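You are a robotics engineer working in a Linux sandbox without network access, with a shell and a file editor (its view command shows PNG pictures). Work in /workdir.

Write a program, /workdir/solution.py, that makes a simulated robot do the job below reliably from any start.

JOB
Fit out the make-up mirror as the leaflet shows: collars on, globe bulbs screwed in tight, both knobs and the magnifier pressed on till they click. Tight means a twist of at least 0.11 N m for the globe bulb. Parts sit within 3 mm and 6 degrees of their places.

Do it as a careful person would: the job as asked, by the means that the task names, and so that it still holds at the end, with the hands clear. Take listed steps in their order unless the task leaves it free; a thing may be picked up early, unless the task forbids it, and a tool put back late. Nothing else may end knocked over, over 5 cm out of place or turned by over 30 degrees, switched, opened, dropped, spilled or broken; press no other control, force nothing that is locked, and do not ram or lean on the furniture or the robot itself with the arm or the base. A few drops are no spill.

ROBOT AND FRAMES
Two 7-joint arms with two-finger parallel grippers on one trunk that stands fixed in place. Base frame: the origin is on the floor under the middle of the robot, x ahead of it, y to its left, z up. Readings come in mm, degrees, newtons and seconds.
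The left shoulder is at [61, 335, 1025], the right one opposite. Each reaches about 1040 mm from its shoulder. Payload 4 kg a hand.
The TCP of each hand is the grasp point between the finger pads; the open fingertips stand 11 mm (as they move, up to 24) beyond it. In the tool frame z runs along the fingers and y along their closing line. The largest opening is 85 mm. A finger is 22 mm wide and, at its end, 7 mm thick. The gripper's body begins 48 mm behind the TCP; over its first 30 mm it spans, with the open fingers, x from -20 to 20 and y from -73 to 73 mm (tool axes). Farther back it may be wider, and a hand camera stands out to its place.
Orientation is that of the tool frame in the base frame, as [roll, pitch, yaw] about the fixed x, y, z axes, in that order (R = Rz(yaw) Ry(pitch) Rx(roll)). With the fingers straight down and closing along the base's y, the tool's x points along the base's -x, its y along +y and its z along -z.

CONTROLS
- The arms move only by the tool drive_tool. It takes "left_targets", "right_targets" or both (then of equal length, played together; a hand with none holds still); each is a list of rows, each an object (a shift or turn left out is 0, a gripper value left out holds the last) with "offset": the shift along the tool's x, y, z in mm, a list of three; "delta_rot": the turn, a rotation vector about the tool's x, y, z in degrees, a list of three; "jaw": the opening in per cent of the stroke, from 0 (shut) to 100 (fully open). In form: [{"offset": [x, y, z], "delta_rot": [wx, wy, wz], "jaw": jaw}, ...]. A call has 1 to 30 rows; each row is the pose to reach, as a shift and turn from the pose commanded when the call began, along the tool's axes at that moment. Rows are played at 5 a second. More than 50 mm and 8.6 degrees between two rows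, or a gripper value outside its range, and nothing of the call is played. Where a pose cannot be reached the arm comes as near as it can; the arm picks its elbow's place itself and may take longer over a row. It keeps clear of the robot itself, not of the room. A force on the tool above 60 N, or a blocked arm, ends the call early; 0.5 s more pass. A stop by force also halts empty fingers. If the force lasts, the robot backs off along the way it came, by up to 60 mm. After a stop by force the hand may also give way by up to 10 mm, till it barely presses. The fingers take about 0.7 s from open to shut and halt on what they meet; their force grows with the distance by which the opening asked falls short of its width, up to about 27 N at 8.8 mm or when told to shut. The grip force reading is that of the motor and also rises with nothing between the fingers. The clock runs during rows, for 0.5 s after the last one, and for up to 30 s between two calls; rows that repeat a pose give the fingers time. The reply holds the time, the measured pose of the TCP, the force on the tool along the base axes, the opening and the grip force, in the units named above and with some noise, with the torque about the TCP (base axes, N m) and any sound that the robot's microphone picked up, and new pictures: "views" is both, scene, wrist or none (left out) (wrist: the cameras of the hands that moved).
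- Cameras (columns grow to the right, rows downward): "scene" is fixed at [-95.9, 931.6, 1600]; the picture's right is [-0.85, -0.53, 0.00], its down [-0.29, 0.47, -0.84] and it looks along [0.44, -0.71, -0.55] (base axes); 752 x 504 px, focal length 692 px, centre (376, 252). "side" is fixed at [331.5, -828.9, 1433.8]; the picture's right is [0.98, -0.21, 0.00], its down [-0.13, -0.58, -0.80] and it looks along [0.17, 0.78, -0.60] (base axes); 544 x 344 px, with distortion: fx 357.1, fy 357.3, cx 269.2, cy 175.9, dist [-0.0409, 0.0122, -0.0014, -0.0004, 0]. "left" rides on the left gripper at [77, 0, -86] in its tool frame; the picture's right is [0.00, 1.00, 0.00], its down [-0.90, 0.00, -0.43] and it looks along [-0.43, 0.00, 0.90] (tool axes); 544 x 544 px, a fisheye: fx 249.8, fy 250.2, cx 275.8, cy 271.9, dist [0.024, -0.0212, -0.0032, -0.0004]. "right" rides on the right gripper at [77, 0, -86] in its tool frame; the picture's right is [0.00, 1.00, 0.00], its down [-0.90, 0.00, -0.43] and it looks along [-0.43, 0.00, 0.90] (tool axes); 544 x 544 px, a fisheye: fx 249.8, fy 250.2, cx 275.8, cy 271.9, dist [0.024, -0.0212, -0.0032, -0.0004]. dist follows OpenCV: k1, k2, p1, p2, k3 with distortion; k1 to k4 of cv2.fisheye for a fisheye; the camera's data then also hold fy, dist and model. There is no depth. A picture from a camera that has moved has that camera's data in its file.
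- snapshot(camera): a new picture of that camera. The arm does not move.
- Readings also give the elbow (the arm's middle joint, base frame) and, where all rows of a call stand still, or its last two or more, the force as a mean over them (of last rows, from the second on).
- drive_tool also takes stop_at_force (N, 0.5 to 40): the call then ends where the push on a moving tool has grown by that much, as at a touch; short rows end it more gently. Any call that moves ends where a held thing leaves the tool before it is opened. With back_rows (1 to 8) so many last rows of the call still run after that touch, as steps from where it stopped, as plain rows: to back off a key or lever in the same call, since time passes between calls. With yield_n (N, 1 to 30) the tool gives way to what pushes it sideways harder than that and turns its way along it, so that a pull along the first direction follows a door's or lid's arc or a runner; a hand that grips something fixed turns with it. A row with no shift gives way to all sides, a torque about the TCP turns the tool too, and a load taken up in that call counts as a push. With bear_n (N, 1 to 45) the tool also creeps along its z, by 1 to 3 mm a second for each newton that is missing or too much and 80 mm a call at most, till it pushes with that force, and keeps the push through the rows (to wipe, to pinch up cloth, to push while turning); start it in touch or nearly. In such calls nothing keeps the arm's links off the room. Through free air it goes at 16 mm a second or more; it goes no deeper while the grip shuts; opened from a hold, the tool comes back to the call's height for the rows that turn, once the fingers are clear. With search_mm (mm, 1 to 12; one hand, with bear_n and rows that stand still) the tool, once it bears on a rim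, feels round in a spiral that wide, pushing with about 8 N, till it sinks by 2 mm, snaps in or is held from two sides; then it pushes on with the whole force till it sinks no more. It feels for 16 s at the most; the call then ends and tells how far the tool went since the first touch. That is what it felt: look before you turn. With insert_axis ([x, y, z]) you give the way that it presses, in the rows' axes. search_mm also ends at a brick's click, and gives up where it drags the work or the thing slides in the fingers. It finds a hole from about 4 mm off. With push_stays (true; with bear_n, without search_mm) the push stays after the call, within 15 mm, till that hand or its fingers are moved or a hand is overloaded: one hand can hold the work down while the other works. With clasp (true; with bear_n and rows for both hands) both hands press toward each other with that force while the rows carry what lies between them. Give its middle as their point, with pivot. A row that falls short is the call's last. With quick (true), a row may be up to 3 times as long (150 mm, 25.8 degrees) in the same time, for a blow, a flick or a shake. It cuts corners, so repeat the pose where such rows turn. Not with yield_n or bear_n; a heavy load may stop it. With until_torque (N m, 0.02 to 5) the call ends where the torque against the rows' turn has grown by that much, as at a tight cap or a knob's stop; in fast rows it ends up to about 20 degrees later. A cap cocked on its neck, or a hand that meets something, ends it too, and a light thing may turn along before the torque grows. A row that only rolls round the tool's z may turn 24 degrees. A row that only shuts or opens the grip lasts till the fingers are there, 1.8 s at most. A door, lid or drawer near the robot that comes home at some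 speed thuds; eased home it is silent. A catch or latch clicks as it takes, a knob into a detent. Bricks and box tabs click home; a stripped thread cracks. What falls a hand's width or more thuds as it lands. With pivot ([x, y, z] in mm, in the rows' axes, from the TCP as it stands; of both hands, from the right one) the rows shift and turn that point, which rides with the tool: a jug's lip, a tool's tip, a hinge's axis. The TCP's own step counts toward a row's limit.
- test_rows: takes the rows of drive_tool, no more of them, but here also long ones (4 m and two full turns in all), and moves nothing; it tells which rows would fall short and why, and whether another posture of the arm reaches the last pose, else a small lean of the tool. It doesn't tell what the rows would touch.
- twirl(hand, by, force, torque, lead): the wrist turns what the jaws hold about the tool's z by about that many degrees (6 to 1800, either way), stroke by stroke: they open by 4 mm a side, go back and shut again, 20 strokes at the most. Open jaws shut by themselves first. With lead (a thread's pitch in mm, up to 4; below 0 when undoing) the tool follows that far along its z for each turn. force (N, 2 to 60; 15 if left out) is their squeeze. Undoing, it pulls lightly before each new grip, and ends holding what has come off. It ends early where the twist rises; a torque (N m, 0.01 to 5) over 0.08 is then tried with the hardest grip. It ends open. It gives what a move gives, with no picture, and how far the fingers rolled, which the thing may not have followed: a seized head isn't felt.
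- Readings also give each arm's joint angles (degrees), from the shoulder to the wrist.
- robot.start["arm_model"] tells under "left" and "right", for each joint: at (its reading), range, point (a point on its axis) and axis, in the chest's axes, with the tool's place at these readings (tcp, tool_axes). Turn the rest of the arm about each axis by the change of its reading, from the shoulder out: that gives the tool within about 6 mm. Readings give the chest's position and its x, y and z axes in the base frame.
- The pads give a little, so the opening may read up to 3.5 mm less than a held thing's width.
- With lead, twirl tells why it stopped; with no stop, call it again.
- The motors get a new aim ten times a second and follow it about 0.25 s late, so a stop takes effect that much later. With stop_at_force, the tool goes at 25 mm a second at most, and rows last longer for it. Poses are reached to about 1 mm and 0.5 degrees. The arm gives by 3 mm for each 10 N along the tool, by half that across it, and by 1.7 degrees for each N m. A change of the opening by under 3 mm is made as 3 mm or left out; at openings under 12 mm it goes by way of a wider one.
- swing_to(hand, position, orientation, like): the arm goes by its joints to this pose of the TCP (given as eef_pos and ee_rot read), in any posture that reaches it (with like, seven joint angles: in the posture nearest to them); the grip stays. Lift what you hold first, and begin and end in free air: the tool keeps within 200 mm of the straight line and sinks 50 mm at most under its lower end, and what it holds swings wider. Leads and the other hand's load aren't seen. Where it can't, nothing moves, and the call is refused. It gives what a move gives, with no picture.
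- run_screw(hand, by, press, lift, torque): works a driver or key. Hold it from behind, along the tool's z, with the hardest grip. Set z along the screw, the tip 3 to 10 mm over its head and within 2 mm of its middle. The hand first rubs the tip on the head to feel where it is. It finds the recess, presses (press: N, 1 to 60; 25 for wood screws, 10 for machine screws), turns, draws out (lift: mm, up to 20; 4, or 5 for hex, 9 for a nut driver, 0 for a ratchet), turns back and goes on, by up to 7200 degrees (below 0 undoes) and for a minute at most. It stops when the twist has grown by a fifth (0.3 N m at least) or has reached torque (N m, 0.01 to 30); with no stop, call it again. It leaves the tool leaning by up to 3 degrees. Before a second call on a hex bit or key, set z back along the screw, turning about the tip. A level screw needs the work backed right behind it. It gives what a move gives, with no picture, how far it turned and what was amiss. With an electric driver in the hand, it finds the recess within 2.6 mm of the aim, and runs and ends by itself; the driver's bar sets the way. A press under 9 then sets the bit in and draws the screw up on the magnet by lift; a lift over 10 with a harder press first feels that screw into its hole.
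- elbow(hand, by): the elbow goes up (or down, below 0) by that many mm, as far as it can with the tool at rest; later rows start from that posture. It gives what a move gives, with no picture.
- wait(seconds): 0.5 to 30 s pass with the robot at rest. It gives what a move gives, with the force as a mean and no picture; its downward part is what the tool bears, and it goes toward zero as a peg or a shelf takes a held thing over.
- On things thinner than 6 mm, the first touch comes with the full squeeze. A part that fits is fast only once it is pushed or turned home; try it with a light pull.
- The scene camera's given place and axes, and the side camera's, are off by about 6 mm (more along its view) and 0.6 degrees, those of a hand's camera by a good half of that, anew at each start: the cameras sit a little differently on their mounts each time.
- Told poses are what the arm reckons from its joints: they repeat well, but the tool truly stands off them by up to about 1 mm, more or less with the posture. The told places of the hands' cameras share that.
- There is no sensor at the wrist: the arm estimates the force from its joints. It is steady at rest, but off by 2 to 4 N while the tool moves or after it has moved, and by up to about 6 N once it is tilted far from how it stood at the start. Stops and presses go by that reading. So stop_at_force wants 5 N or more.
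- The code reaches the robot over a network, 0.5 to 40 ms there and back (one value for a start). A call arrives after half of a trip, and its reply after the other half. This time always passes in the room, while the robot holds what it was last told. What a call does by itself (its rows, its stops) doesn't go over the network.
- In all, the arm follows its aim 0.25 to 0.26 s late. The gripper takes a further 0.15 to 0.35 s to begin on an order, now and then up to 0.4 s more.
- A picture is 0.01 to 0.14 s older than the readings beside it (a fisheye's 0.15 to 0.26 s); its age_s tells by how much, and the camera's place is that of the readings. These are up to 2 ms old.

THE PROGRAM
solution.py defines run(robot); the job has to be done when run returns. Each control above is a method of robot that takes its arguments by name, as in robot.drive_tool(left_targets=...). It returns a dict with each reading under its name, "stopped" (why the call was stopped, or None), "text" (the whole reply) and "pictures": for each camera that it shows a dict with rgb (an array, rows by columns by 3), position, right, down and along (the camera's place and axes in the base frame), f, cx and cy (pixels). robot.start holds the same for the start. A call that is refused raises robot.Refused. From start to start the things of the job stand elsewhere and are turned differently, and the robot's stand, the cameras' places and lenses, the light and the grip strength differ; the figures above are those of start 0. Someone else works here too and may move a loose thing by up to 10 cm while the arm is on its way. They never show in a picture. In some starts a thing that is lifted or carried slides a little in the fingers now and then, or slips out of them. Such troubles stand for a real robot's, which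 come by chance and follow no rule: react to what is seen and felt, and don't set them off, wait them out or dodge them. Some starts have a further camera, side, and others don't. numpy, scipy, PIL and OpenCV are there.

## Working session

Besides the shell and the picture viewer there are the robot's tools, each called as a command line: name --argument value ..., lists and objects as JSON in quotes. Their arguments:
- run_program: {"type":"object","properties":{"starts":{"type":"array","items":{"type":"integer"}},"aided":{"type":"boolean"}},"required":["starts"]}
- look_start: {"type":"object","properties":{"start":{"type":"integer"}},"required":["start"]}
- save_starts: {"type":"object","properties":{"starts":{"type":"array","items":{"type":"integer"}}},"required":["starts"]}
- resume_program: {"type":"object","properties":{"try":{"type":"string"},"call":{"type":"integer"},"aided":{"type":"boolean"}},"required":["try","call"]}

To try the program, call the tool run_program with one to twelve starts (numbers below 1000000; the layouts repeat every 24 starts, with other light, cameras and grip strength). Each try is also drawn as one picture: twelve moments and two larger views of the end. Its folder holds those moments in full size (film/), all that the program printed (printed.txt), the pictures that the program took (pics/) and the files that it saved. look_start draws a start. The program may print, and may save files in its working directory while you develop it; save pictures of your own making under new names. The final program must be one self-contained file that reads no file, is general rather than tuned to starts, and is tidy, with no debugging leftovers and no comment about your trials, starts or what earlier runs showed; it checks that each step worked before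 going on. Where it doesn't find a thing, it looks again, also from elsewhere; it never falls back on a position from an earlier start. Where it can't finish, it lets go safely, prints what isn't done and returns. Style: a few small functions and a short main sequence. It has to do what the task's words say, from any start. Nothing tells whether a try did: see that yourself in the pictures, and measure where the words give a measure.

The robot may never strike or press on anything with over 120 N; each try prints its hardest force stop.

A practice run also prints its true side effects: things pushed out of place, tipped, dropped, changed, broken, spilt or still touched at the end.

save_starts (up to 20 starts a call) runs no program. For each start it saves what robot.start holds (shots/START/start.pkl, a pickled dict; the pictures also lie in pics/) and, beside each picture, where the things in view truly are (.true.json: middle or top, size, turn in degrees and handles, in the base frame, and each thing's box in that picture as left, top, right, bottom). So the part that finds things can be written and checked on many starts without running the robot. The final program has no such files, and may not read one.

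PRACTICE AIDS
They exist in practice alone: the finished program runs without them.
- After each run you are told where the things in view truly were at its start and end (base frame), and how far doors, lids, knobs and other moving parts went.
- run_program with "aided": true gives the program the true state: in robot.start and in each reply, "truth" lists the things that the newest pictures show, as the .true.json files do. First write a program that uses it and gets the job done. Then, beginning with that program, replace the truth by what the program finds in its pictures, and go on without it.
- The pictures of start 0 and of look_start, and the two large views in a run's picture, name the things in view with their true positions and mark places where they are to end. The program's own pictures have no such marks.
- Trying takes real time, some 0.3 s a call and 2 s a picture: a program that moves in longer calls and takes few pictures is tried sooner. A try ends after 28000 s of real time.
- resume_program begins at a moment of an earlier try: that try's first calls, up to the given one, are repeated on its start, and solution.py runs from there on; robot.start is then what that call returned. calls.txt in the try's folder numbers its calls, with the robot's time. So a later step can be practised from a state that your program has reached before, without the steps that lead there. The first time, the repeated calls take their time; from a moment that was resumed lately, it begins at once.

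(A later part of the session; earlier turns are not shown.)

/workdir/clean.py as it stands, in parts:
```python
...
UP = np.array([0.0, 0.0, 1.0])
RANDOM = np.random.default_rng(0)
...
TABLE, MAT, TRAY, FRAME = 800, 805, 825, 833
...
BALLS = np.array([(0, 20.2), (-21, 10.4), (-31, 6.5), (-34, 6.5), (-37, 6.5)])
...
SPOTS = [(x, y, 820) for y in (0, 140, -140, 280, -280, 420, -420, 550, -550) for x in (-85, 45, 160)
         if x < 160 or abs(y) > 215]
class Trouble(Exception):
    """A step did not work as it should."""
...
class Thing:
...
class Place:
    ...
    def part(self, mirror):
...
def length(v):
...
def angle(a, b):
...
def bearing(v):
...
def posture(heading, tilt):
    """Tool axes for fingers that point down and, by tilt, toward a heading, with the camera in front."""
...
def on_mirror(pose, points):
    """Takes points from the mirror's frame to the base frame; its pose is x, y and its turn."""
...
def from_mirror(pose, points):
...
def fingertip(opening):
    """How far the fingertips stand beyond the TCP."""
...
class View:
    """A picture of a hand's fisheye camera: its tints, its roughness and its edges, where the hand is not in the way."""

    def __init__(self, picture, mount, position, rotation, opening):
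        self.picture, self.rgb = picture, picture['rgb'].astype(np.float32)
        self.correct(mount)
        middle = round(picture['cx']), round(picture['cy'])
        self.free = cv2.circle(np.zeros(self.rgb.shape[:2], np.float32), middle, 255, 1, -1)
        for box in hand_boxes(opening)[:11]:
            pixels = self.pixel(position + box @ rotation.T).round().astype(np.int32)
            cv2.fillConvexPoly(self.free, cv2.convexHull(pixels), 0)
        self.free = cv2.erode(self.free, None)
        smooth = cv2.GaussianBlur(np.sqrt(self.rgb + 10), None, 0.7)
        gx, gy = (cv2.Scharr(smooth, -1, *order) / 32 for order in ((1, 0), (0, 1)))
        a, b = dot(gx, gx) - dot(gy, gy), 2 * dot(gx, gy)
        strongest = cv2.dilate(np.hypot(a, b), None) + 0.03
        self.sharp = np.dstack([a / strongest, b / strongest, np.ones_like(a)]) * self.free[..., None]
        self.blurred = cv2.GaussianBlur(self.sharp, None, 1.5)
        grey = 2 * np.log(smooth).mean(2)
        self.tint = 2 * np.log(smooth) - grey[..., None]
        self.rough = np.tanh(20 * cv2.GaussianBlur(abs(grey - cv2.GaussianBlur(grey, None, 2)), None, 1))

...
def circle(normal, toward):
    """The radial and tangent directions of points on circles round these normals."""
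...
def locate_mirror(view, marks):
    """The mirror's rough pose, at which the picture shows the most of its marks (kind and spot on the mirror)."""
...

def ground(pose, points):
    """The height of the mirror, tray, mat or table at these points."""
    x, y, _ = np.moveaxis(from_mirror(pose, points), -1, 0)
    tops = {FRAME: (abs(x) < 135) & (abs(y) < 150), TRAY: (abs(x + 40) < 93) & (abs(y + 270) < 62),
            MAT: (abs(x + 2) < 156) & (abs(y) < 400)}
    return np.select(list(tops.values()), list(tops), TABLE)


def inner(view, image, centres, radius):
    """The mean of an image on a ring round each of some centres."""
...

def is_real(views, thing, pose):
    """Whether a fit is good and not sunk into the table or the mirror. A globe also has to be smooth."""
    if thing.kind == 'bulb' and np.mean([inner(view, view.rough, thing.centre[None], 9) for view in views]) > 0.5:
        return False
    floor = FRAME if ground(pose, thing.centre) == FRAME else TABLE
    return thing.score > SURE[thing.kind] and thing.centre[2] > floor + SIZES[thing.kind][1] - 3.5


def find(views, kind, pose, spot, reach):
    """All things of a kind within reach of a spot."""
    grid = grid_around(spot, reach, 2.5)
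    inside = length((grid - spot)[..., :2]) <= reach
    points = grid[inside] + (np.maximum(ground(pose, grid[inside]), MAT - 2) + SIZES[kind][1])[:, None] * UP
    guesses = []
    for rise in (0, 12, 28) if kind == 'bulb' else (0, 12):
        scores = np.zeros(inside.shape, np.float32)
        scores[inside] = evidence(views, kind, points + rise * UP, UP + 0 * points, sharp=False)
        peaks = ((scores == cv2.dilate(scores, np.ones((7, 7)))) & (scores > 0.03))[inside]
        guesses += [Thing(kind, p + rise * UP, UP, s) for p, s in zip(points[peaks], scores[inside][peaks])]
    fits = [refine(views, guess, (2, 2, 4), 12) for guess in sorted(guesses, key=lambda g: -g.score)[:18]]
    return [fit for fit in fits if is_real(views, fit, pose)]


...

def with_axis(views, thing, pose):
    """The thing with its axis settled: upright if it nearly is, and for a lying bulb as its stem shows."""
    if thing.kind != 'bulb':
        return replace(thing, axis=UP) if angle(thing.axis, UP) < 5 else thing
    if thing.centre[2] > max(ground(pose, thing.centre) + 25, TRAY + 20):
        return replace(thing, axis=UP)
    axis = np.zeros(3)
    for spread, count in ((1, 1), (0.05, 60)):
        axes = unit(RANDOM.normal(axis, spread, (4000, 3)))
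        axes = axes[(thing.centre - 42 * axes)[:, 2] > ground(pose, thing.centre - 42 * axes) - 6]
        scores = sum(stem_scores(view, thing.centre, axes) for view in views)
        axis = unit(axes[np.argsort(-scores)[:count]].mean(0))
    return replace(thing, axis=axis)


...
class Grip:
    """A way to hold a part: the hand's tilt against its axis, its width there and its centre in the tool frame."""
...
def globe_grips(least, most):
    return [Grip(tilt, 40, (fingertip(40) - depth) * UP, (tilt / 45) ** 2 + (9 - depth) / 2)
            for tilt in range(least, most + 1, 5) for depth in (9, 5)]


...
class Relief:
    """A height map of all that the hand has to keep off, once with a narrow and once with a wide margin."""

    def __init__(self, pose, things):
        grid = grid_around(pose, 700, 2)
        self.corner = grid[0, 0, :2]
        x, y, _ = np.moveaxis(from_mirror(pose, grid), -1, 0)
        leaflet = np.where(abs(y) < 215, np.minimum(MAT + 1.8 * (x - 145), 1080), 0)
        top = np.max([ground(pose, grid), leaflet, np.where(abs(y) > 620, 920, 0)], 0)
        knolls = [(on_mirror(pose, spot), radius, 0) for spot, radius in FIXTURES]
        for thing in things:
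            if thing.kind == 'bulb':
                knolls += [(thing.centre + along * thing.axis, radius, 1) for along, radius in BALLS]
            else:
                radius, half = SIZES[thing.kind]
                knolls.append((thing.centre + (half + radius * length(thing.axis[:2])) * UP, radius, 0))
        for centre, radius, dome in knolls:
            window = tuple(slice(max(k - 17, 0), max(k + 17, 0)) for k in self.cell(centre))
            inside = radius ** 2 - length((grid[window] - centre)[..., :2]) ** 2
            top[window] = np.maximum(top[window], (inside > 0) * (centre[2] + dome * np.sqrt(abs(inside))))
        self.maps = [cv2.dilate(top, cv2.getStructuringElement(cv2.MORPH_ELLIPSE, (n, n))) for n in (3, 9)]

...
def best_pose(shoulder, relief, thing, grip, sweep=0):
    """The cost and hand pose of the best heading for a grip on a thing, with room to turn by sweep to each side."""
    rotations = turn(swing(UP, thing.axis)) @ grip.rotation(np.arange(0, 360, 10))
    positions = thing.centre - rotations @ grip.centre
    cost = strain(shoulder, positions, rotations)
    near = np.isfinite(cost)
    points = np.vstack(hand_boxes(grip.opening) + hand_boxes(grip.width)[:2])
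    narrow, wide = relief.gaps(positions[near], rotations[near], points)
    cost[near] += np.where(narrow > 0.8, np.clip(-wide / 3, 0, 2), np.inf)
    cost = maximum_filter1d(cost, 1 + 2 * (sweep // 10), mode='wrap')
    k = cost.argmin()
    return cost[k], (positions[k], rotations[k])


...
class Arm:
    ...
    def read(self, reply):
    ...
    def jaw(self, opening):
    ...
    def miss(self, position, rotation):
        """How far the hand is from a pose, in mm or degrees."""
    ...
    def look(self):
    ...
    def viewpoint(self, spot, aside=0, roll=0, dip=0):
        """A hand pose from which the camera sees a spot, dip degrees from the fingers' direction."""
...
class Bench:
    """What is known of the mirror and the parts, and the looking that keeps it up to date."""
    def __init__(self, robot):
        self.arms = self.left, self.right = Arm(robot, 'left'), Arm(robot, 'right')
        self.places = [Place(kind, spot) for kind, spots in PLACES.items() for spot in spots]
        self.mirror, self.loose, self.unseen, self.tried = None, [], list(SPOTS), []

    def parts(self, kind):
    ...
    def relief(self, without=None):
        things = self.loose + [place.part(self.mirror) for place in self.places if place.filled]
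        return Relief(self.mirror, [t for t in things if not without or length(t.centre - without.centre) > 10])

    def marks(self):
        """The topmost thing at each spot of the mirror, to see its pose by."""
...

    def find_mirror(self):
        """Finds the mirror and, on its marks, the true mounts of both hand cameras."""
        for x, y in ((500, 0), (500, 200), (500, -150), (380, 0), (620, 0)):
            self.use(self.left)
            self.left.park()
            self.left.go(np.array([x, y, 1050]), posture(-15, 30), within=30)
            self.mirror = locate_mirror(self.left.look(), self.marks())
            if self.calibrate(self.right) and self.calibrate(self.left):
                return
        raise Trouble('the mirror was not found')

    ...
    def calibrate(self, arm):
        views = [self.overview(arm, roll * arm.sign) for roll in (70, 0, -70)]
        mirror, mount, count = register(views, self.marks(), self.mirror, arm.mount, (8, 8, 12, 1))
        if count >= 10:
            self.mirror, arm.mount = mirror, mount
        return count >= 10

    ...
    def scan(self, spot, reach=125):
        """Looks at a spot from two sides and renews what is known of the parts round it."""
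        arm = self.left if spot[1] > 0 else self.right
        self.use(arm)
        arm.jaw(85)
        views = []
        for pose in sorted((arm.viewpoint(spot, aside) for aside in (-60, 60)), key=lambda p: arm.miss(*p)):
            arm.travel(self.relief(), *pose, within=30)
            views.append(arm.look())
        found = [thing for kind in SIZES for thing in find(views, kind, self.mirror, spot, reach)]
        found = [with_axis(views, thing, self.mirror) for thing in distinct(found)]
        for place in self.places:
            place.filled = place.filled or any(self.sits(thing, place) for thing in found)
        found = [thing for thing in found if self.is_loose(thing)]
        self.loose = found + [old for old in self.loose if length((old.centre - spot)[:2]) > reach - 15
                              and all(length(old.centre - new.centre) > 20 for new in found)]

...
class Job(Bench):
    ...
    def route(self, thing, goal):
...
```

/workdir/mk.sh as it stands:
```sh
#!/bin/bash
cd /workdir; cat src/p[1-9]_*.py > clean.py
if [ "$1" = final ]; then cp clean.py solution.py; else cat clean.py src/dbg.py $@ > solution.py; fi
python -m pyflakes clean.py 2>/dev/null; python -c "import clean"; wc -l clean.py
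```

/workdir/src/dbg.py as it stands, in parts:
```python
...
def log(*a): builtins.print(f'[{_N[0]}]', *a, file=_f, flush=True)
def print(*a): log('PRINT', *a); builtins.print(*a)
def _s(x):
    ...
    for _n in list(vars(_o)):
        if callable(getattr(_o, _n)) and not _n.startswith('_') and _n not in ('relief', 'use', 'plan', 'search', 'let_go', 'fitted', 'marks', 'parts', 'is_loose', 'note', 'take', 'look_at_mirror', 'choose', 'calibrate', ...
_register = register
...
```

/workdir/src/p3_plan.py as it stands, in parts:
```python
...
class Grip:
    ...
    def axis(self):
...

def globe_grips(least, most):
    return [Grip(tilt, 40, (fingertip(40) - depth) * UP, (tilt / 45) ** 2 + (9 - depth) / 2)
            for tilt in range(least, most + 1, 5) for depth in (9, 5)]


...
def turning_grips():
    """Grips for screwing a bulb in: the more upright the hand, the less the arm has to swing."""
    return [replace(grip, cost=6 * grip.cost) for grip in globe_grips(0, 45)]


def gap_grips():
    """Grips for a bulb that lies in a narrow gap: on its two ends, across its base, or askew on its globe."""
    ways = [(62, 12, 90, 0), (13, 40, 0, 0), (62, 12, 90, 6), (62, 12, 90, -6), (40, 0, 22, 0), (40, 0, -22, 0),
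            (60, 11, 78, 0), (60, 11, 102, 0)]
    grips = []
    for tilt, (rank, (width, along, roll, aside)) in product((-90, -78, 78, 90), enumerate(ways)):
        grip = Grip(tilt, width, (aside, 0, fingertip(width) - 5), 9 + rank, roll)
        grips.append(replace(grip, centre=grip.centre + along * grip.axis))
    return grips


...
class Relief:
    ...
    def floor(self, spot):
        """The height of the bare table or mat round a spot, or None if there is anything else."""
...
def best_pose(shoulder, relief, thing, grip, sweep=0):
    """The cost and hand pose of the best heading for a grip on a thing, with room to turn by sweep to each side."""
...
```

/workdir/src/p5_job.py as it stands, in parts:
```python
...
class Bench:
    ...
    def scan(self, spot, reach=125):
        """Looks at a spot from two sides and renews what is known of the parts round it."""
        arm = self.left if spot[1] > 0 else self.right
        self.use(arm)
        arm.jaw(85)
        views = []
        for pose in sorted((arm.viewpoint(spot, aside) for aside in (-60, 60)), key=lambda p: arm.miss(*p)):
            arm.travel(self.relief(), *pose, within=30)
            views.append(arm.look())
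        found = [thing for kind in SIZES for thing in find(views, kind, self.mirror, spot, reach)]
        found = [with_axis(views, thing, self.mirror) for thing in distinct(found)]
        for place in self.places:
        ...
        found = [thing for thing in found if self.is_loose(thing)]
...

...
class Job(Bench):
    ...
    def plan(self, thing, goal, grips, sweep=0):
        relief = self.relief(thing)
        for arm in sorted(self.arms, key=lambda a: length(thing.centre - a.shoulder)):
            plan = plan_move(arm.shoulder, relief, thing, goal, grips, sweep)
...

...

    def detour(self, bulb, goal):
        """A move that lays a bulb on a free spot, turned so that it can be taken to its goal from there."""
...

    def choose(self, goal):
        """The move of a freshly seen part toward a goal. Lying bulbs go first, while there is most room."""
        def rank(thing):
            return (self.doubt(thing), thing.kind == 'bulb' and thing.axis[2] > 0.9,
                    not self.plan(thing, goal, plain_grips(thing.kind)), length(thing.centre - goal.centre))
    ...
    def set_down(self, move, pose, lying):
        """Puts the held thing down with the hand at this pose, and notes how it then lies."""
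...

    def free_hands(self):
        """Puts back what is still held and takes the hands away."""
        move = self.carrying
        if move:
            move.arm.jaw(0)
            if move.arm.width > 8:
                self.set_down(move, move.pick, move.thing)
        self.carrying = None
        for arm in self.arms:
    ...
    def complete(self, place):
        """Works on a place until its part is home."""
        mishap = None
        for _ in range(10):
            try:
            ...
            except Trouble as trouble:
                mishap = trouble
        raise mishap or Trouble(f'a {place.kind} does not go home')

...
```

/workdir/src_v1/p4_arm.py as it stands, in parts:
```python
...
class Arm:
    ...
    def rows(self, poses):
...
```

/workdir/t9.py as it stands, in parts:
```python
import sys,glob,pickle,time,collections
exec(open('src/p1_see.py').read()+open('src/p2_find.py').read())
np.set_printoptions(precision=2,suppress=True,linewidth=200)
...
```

```bash
cd /workdir; python - <<'E'
def sub(f,a,b):
    s=open(f).read(); assert s.count(a)==1,(f,a,s.count(a)); open(f,'w').write(s.replace(a,b))
f='src/p1_see.py'
sub(f,'''        self.free = cv2.erode(self.free, None)
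''','''        blown_out = cv2.erode(np.float32(self.rgb.min(2) > 247), None, iterations=2)
        self.free = cv2.erode(self.free, None) * (1 - blown_out)
''')
sub(f,'''"""A picture of a hand's fisheye camera: its tints, its roughness and its edges, where the hand is not in the way."""''',
'''"""A picture of a hand's fisheye camera: its tints, its roughness and its edges, save for the hand and glare."""''')
f='src/p2_find.py'
sub(f,'''def ground(pose, points):
    """The height of the mirror, tray, mat or table at these points."""
    x, y, _ = np.moveaxis(from_mirror(pose, points), -1, 0)
    tops = {FRAME: (abs(x) < 135) & (abs(y) < 150), TRAY: (abs(x + 40) < 93) & (abs(y + 270) < 62),
            MAT: (abs(x + 2) < 156) & (abs(y) < 400)}
    return np.select(list(tops.values()), list(tops), TABLE)


''','')
sub(f,'def is_real(views, thing, pose):','def is_real(views, thing, ground):')
sub(f,'ground(pose, thing.centre) == FRAME','ground(thing.centre) == FRAME')
sub(f,'def find(views, kind, pose, spot, reach):','def find(views, kind, ground, spot, reach):')
sub(f,'ground(pose, grid[inside])','ground(grid[inside])')
sub(f,'is_real(views, fit, pose)','is_real(views, fit, ground)')
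sub(f,'def with_axis(views, thing, pose):','def with_axis(views, thing, ground):')
sub(f,'max(ground(pose, thing.centre) + 25','max(ground(thing.centre) + 25')
sub(f,'ground(pose, thing.centre - 42 * axes)','ground(thing.centre - 42 * axes)')
f='src/p3_plan.py'
sub(f,'''    def __init__(self, pose, things):''','''    def __init__(self, pose, ground, things):''')
sub(f,'ground(pose, grid)','ground(grid)')
sub(f,'''    return [Grip(tilt, 40, (fingertip(40) - depth) * UP, (tilt / 45) ** 2 + (9 - depth) / 2)
            for tilt in range(least, most + 1, 5) for depth in (9, 5)]
''','''    """Grips on a globe, with the fingertips at some depth past its middle."""
    return [Grip(tilt, 40, (fingertip(40) - depth) * UP, (tilt / 45) ** 2 + cost)
            for tilt in range(least, most + 1, 5) for depth, cost in ((9, 0), (5, 1), (2, 3), (0, 7))]
''')
sub(f,'np.clip(-wide / 3, 0, 2)','np.clip(-wide / 2, 0, 3)')
f='src/p5_job.py'
sub(f,'''        self.mirror, self.loose, self.unseen, self.tried = None, [], list(SPOTS), []
''','''        self.mirror = self.mat = None
        self.loose, self.unseen, self.tried = [], list(SPOTS), []

    def ground(self, points):
        """The height of the mirror, tray, mat or table at these points."""
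        tops = [(self.mirror, (0, 0), (135, 150), FRAME), (self.mat, (-40, -270), (93, 62), TRAY),
                (self.mat, (-2, 0), (156, 400), MAT)]
        return np.max([np.where((abs(from_mirror(pose, points)[..., :2] - middle) < half).all(-1), top, TABLE)
                       for pose, middle, half, top in tops], 0)
''')
sub(f,'Relief(self.mirror, [t for t in things if not without or length(t.centre - without.centre) > 10])','''Relief(self.mirror, self.ground, [t for t in things if not without or length(t.centre - without.centre) > 10])''')
sub(f,'''            self.mirror = locate_mirror(self.left.look(), self.marks())
''','''            self.settle(locate_mirror(self.left.look(), self.marks()))
''')
sub(f,'''    def find_mirror(self):''','''    def settle(self, mirror):
        """Notes the mirror's pose. Until the work on it begins, that also tells where the mat and the tray are."""
        self.mirror = mirror
        if not self.places[0].filled:
            self.mat = mirror

    def find_mirror(self):''')
sub(f,'''            self.mirror, arm.mount = mirror, mount
''','''            self.settle(mirror)
            arm.mount = mount
''')
sub(f,'find(views, kind, self.mirror, spot, reach)','find(views, kind, self.ground, spot, reach)')
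sub(f,'with_axis(views, thing, self.mirror)','with_axis(views, thing, self.ground)')
E
sed -i "s/'detour', 'doubt')/'detour', 'doubt', 'ground', 'settle')/" src/dbg.py; ./mk.sh
cat > g5.py <<'E'
from clean import *
import clean,time,sys,collections
np.set_printoptions(precision=0,suppress=True,linewidth=200)
class R: start={**{f'{s}_{k}':v for s in('left','right') for k,v in dict(eef_pos=[0,0,0],ee_rot=[0,0,0],width=85,**{'joint angles':[0]*7}).items()},'text':'','stopped':None}
rng=np.random.default_rng(int(sys.argv[1])); region=sys.argv[2]; N=int(sys.argv[3])
if len(sys.argv)>4: clean.gap_grips=lambda:[]
C=collections.Counter()
def fits(j,b):
    for along,r in BALLS:
        c=b.centre+along*b.axis
        for d in circle(UP,UP)[0]:
            if j.ground(c+(r-.3)*d)>MAT: return False
        if from_mirror(j.mirror,c)[0]+r>155 and abs(from_mirror(j.mirror,c)[1])<215: return False
    return True
for n in range(N):
    j=Job(R); j.settle(np.array([rng.choice([625,675,725]),rng.choice([-130,-80,-30,20,70]),0.]))
    while True:
        g={'wall':(rng.uniform(-150,70),-352.5-rng.uniform(0,4)),'free':(rng.uniform(-150,60),rng.uniform(-500,-360)),'gap':(rng.uniform(-140,60),rng.uniform(-188,-170)),'back':(rng.uniform(60,150),rng.uniform(-350,-170))}[region]
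        az=rng.uniform(-180,180); ax=-posture(az,-77)[:,2]; c=on_mirror(j.mirror,(*g,0)); c[2]=min(j.ground(c),MAT)+20
        b=Thing('bulb',c,ax)
        if fits(j,b): break
    for nb in (0,2,3,5):
        for k,p in enumerate(j.places): p.filled=p.home=k<9+nb; p.turned=900
        j.loose=[b]
        if nb<3: j.loose+=[Thing('bulb',on_mirror(j.mirror,(x,y,853)),UP) for x in (-102,-40,22) for y in (-239,-301) if y==-239 or rng.random()<.4]
        t=time.time(); goal=j.places[9+nb].part(j.mirror); m=j.route(b,goal)
        depth=m and (round(fingertip(40)-m.grip.centre[2]) if m.grip.cost<9 or m.grip.width==40 and not m.grip.roll else 'gap')
        C[nb,m and ('direct' if m.goal is goal else 'detour'),depth]+=1
        if not m: print('none',nb,j.mirror[:2],np.array(g),int(az),round(time.time()-t,1))
for nb in (0,2,3,5): print(region,nb,{f'{k[1]}{k[2]}':v for k,v in sorted(C.items(),key=str) if k[0]==nb})
E
export OMP_NUM_THREADS=1 OPENBLAS_NUM_THREADS=1; time (python g5.py 1 wall 30 nogap > o1.txt & python g5.py 2 free 30 nogap > o2.txt; wait); cat o1.txt o2.txt
```

```text
996 clean.py
wall 0 {'detour2': 2, 'detour5': 10, 'direct0': 1, 'direct2': 2, 'direct5': 7, 'direct9': 8}
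wall 2 {'detour2': 3, 'detour5': 4, 'direct0': 2, 'direct2': 5, 'direct5': 9, 'direct9': 7}
wall 3 {'detour2': 2, 'detour5': 6, 'direct0': 1, 'direct2': 5, 'direct5': 8, 'direct9': 8}
wall 5 {'detour2': 2, 'detour5': 4, 'direct2': 6, 'direct5': 10, 'direct9': 8}
free 0 {'detour9': 5, 'direct0': 2, 'direct2': 1, 'direct9': 22}
free 2 {'detour9': 2, 'direct0': 1, 'direct5': 2, 'direct9': 25}
free 3 {'detour9': 5, 'direct0': 1, 'direct2': 1, 'direct5': 1, 'direct9': 22}
free 5 {'direct9': 30}
real	3m1.742s
user	5m51.148s
sys	0m6.136s
```

```bash
cd /workdir; export OMP_NUM_THREADS=1 OPENBLAS_NUM_THREADS=1; sed -i 's/for nb in (0,2,3,5)/for nb in (1,3,5)/g' g5.py; time (python g5.py 1 gap 16 nogap > o1.txt & python g5.py 2 back 24 nogap > o2.txt; wait); cat o1.txt o2.txt
```

```text
none 1 [675. -30.] [ -55. -173.] -170 1.7
none 3 [675. -30.] [ -55. -173.] -170 1.8
none 5 [675. -30.] [ -55. -173.] -170 1.8
none 1 [675.  20.] [ -99. -183.] -5 1.5
none 3 [675.  20.] [ -99. -183.] -5 1.5
none 5 [675.  20.] [ -99. -183.] -5 1.5
none 1 [625. -30.] [-117. -177.] 150 2.0
none 3 [625. -30.] [-117. -177.] 150 2.0
none 5 [625. -30.] [-117. -177.] 150 2.0
none 1 [ 675. -130.] [ -44. -172.] -171 1.7
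none 3 [ 675. -130.] [ -44. -172.] -171 1.7
none 5 [ 675. -130.] [ -44. -172.] -171 1.8
none 1 [675. -80.] [ -13. -181.] -24 1.5
none 3 [675. -80.] [ -13. -181.] -24 1.5
none 5 [675. -80.] [ -13. -181.] -24 1.5
none 1 [625. -80.] [ -83. -182.] 169 1.8
none 3 [625. -80.] [ -83. -182.] 169 1.7
none 5 [625. -80.] [ -83. -182.] 169 1.8
none 1 [725. -30.] [-100. -170.] 50 1.6
none 1 [ 625. -130.] [  21. -177.] -170 1.9
none 3 [ 625. -130.] [  21. -177.] -170 1.8
none 5 [ 625. -130.] [  21. -177.] -170 1.8
none 1 [ 725. -130.] [ -32. -174.] -167 1.9
none 3 [ 725. -130.] [ -32. -174.] -167 1.9
none 5 [ 725. -130.] [ -32. -174.] -167 1.9
none 1 [ 675. -130.] [  51. -174.] 157 2.1
none 3 [ 675. -130.] [  51. -174.] 157 2.1
none 5 [ 675. -130.] [  51. -174.] 157 2.0
none 1 [ 625. -130.] [-120. -175.] -167 1.7
none 3 [ 625. -130.] [-120. -175.] -167 1.7
none 5 [ 625. -130.] [-120. -175.] -167 1.7
none 1 [625. -80.] [  43. -176.] -171 1.9
none 3 [625. -80.] [  43. -176.] -171 1.9
none 5 [625. -80.] [  43. -176.] -171 2.0
none 1 [725.  70.] [ -85. -178.] -27 1.6
none 3 [725.  70.] [ -85. -178.] -27 1.6
none 5 [725.  70.] [ -85. -178.] -27 1.6
none 1 [725.  70.] [ -90. -181.] 30 1.6
none 3 [725.  70.] [ -90. -181.] 30 1.6
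none 5 [725.  70.] [ -90. -181.] 30 1.6
none 1 [ 725. -130.] [  -5. -184.] -26 1.6
none 3 [ 725. -130.] [  -5. -184.] -26 1.7
none 5 [ 725. -130.] [  -5. -184.] -26 1.7
gap 1 {'detour2': 1, 'NoneNone': 15}
gap 3 {'detour2': 2, 'NoneNone': 14}
gap 5 {'detour0': 1, 'detour2': 1, 'NoneNone': 14}
none 1 [725. -80.] [ 147. -227.] -39 1.4
none 3 [725. -80.] [ 147. -227.] -39 1.5
none 5 [725. -80.] [ 147. -227.] -39 1.4
none 1 [725.  20.] [  77. -265.] -114 1.9
none 3 [725.  20.] [  77. -265.] -114 1.9
none 5 [725.  20.] [  77. -265.] -114 1.8
back 1 {'detour2': 2, 'detour5': 3, 'detour9': 6, 'direct2': 1, 'direct5': 5, 'direct9': 5, 'NoneNone': 2}
back 3 {'detour2': 1, 'detour5': 3, 'detour9': 6, 'direct0': 1, 'direct2': 2, 'direct5': 5, 'direct9': 4, 'NoneNone': 2}
back 5 {'detour5': 2, 'detour9': 2, 'direct0': 1, 'direct2': 3, 'direct5': 4, 'direct9': 10, 'NoneNone': 2}
real	2m42.222s
user	4m7.674s
sys	0m3.535s
```

```bash
cd /workdir; python - <<'E'
def sub(f,a,b):
    s=open(f).read(); assert s.count(a)==1,(f,a,s.count(a)); open(f,'w').write(s.replace(a,b))
f='src/p3_plan.py'
sub(f,'''def globe_grips(least, most):''','''def globe_grips(least, most, depths=(9, 5, 2)):''')
sub(f,'''(tilt / 45) ** 2 + cost)
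            for tilt in range(least, most + 1, 5) for depth, cost in ((9, 0), (5, 1), (2, 3), (0, 7))]''',
'''(tilt / 45) ** 2 + (9 - depth) ** 2 / 14)
            for tilt in range(least, most + 1, 5) for depth in depths]''')
sub(f,'for grip in globe_grips(0, 45)]','for grip in globe_grips(0, 45, (9, 5))]')
sub(f,'9 + rank, roll)','rank, roll)')
f='src/p5_job.py'
sub(f,'''        self.loose, self.unseen, self.tried = [], list(SPOTS), []
''','''        self.loose, self.unseen, self.tried = [], list(SPOTS), []
        self.mishaps = 0
''')
sub(f,'''        """Looks at a spot from two sides and renews what is known of the parts round it."""''',
'''        """Looks at a spot from two sides, others after a mishap, and renews what is known of the parts round it."""''')
sub(f,'''        views = []
        for pose in sorted((arm.viewpoint(spot, aside) for aside in (-60, 60)), key=lambda p: arm.miss(*p)):
''','''        views, shift = [], RANDOM.uniform(-25, 25) * min(self.mishaps, 3)
        for pose in sorted((arm.viewpoint(spot, shift + aside) for aside in (-60, 60)), key=lambda p: arm.miss(*p)):
''')
sub(f,'''        relief = self.relief(thing)
        for arm in''','''        """The best move by one of the grips, or None. After mishaps the less favoured grips get their chance."""
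        grips = [replace(grip, cost=grip.cost + RANDOM.uniform(0, 2 * self.mishaps)) for grip in grips]
        relief = self.relief(thing)
        for arm in''')
a=open(f).read(); i=a.index('    def detour('); j=a.index('    def choose(')
open(f,'w').write(a[:i]+'''    def resting_places(self, relief):
        """Bulbs as they would lie on the bare spots near the tray."""
        for heading, y, x in product((0, 45, -45, 90, -90, 135, 180), (-480, -290, -530, -365), (-40, 10, 60, 110)):
            spot = on_mirror(self.mat, (x, y, 0))
            if relief.floor(spot):
                yield Thing('bulb', spot + (relief.floor(spot) + 20.7) * UP, -posture(heading, -77)[:, 2])

    def detour(self, bulb, goal):
        """A move that lays a bulb on a bare spot, turned so that it can be taken to its goal from there."""
        relief = self.relief(bulb)
        for grips in globe_grips(-130, 130), globe_grips(-130, 130, [0]), gap_grips():
            grips = [grip for grip in grips if best_pose(self.right.shoulder, relief, bulb, grip)[0] < np.inf]
            for lying in self.resting_places(relief) if grips else ():
                move = self.plan(bulb, lying, grips)
                if move and self.plan(lying, goal, globe_grips(40, 60)):
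                    return move

'''+a[j:])
sub(f,'''Lying bulbs go first, while there is most room."""''','''Standing bulbs go first, which makes room for the rest."""''')
sub(f,'''thing.kind == 'bulb' and thing.axis[2] > 0.9,''','''thing.axis[2] < 0.9,''')
sub(f,'''    def free_hands(self):
        """Puts back what is still held and takes the hands away."""
        move = self.carrying
        if move:
            move.arm.jaw(0)
            if move.arm.width > 8:
                self.set_down(move, move.pick, move.thing)
''','''    def put_back(self, move):
        """Sets the held thing down where it came from or, if it is a bulb, on a bare spot."""
        relief = self.relief()
        for lying in self.resting_places(relief) if move.thing.kind == 'bulb' else ():
            cost, pose = best_pose(move.arm.shoulder, relief, lying, move.grip)
            if cost < 6:
                return self.set_down(move, pose, lying)
        self.set_down(move, move.pick, move.thing)

    def free_hands(self):
        """Puts back what is still held and takes the hands away."""
        move = self.carrying
        if move:
            move.arm.jaw(0)
            if move.arm.width > 8:
                self.put_back(move)
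''')
sub(f,'''        mishap = None
        for _ in range(10):''','''        mishap, self.mishaps = None, 0
        for _ in range(10):''')
sub(f,'''                mishap = trouble
''','''                mishap, self.mishaps = trouble, self.mishaps + 1
''')
E
sed -i "s/'ground', 'settle')/'ground', 'settle', 'resting_places')/" src/dbg.py; ./mk.sh
cat > g6.py <<'E'
exec(open('g5.py').read().split('for n in range(N)')[0])
for mx in (625,725):
  for my in (-130,70):
    j=Job(R); j.settle(np.array([mx,my,0.]))
    for k,p in enumerate(j.places): p.filled=p.home=k<11; p.turned=900
    j.loose=[Thing('bulb',on_mirror(j.mirror,(x,-239,853)),UP) for x in (-102,-40)]
    relief=j.relief()
    for tilt in (0,10,25,50,-50):
        g=globe_grips(tilt,tilt)[0]; t=time.time()
        for lying in j.resting_places(relief):
            cost,pose=best_pose(j.right.shoulder,relief,lying,g)
            if cost<6: break
        j.loose.append(lying); m=j.route(lying,j.places[11].part(j.mirror)); j.loose.pop()
        print(mx,my,tilt,round(cost,1),from_mirror(j.mirror,lying.centre),int(bearing(lying.axis)),'lean',int(angle(pose[1][:,2],-UP)),int(bearing(pose[1][:,2])),m and m.goal.axis[2]==1,round(time.time()-t,1))
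E
python g6.py 1 x 0
```

```text
1011 clean.py
625 -130 0 inf [ 110. -530.  821.] 180 lean 76 0 True 0.7
625 -130 10 inf [ 110. -530.  821.] 180 lean 86 0 True 0.7
625 -130 25 inf [ 110. -530.  821.] 180 lean 101 0 True 0.7
625 -130 50 1.1 [ -40. -480.  821.] 45 lean 30 -111 True 0.4
625 -130 -50 2.6 [ -40. -480.  821.] 45 lean 27 -126 True 0.4
625 70 0 inf [ 110. -530.  821.] 180 lean 76 0 True 1.0
625 70 10 inf [ 110. -530.  821.] 180 lean 86 0 True 0.9
625 70 25 4.0 [ 110. -290.  826.] -89 lean 52 90 True 0.7
625 70 50 1.6 [ -40. -480.  821.] 0 lean 28 -163 True 0.2
625 70 -50 3.6 [ -40. -480.  821.] 45 lean 27 -143 True 0.3
725 -130 0 inf [ 110. -530.  821.] 180 lean 76 0 True 0.9
725 -130 10 inf [ 110. -530.  821.] 180 lean 86 0 True 0.8
725 -130 25 inf [ 110. -530.  821.] 180 lean 101 0 True 0.8
725 -130 50 3.1 [ -40. -480.  821.] 45 lean 30 -111 True 0.4
725 -130 -50 4.4 [ -40. -480.  821.] 45 lean 30 -111 True 0.4
725 70 0 inf [ 110. -530.  821.] 180 lean 76 0 False 7.7
725 70 10 inf [ 110. -530.  821.] 180 lean 86 0 False 7.5
725 70 25 inf [ 110. -530.  821.] 180 lean 101 0 False 7.1
725 70 50 2.4 [ -40. -480.  821.] 45 lean 30 -111 True 0.3
725 70 -50 4.7 [ -40. -530.  821.] 45 lean 30 -111 True 0.3
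```

```bash
cd /workdir; python - <<'E'
def sub(f,a,b):
    s=open(f).read(); assert s.count(a)==1,(f,a,s.count(a)); open(f,'w').write(s.replace(a,b))
f='src/p5_job.py'
sub(f,'''    def resting_places(self, relief):
        """Bulbs as they would lie on the bare spots near the tray."""''','''    def resting_places(self, relief, tilt, height):
        """Bulbs as they would lie on the bare spots near the tray, at this tilt and height of the globe."""''')
sub(f,'(relief.floor(spot) + 20.7) * UP, -posture(heading, -77)[:, 2])','(relief.floor(spot) + height) * UP, -posture(heading, -tilt)[:, 2])')
sub(f,'self.resting_places(relief) if grips','self.resting_places(relief, 77, 20.7) if grips')
sub(f,'self.resting_places(relief) if move','self.resting_places(relief, 45, 35) if move')
E
./mk.sh; sed -i 's/resting_places(relief)/resting_places(relief,45,35)/; s/j.loose.append(lying); m=/lying=Thing("bulb",lying.centre-14*UP,-posture(bearing(lying.axis),-77)[:,2]); j.loose.append(lying); m=/' g6.py; python g6.py 1 x 0
```

```text
1011 clean.py
625 -130 0 2.2 [ -40. -480.  821.] 45 lean 45 -135 True 0.4
625 -130 10 0.5 [ -40. -480.  821.] 45 lean 43 -120 True 0.4
625 -130 25 1.9 [ -40. -480.  821.] 0 lean 25 -151 True 0.3
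625 -130 50 0.1 [ -40. -480.  821.] 0 lean 22 -87 True 0.2
625 -130 -50 2.4 [ -40. -480.  821.] 45 lean 6 83 True 0.4
625 70 0 0.2 [ -40. -480.  821.] 89 lean 45 -90 True 0.5
625 70 10 0.7 [ -40. -480.  821.] 45 lean 39 -122 True 0.3
625 70 25 0.6 [ -40. -480.  821.] 0 lean 20 -168 True 0.2
625 70 50 0.0 [ -40. -480.  821.] 0 lean 8 -59 True 0.2
625 70 -50 2.9 [ -40. -480.  821.] 45 lean 19 128 True 0.3
725 -130 0 0.2 [ -40. -480.  821.] 89 lean 45 -90 True 0.6
725 -130 10 0.1 [ -40. -480.  821.] 89 lean 49 -77 True 0.6
725 -130 25 0.3 [ -40. -480.  821.] 45 lean 44 -99 True 0.3
725 -130 50 0.2 [ -40. -480.  821.] 0 lean 22 -87 False 4.3
725 -130 -50 3.1 [ -40. -480.  821.] 45 lean 12 -25 True 0.3
725 70 0 0.4 [ -40. -480.  821.] 89 lean 45 -90 True 0.5
725 70 10 0.2 [ -40. -480.  821.] 89 lean 47 -76 True 0.5
725 70 25 0.7 [ -40. -480.  821.] 45 lean 35 -98 True 0.3
725 70 50 0.1 [ -40. -480.  821.] 0 lean 8 -59 True 0.3
725 70 -50 4.3 [ -40. -480.  821.] 45 lean 12 115 True 0.3
```

```bash
cd /workdir; cat > ex10.py <<'E'

_F = {'rng': None, 'drop': False, 'done': set()}
_drive = Arm.drive
def _drive2(s, rows, **o):
    if _F['drop'] and s.width > 10 and len(rows) > 1 and 'offset' in rows[0]:
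        _F['drop'] -= 1
        if not _F['drop']:
            k = _F['rng'].integers(len(rows)); rows[max(k - 2, 0)]['jaw'] = (s.width + 10) / 0.85; log('INJECT drop at row', k, 'of', len(rows))
    return _drive(s, rows, **o)
Arm.drive = _drive2
_insert = Job.insert
def _insert2(s, move, place):
    if place not in _F['done']:
        _F['done'].add(place); r = _F['rng'].random()
        if place.kind == 'bulb' and r < 0.2: raise Trouble('INJECT did not go in')
        if r < {'bulb': 0.6, 'collar': 0.4}.get(place.kind, 0.6): _F['drop'] = 1 + (_F['rng'].random() < 0.8)
    return _insert(s, move, place)
Job.insert = _insert2
_scan = Bench.scan
def _scan2(s, *a):
    _scan(s, *a)
    odd = [(t['name'], t['centre'], t['tilt']) for t in _T[0] or [] if t['tilt'] > 20 and 'bulb' not in t['name'] or t['centre'][2] < 790]
    if odd: log('ODD', odd)
Bench.scan = _scan2
def _tighten(s, place): place.home = True
Job.tighten = _tighten
_complete = Job.complete
def _complete2(s, place):
    if _F['rng'] is None: _F['rng'] = np.random.default_rng(int(abs(s.mirror.sum()) * 1000))
    s.limit = _N[0] + 330
    try: _complete(s, place)
    except Trouble as e: log('GAVE UP', _s(place)); s.free_hands()
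Job.complete = _complete2
_recover = Job.recover
def _recover2(s, place):
    if _N[0] > s.limit: raise Trouble('limit')
    _recover(s, place)
Job.recover = _recover2
E
./mk.sh ex10.py
```

```text
1011 clean.py
```

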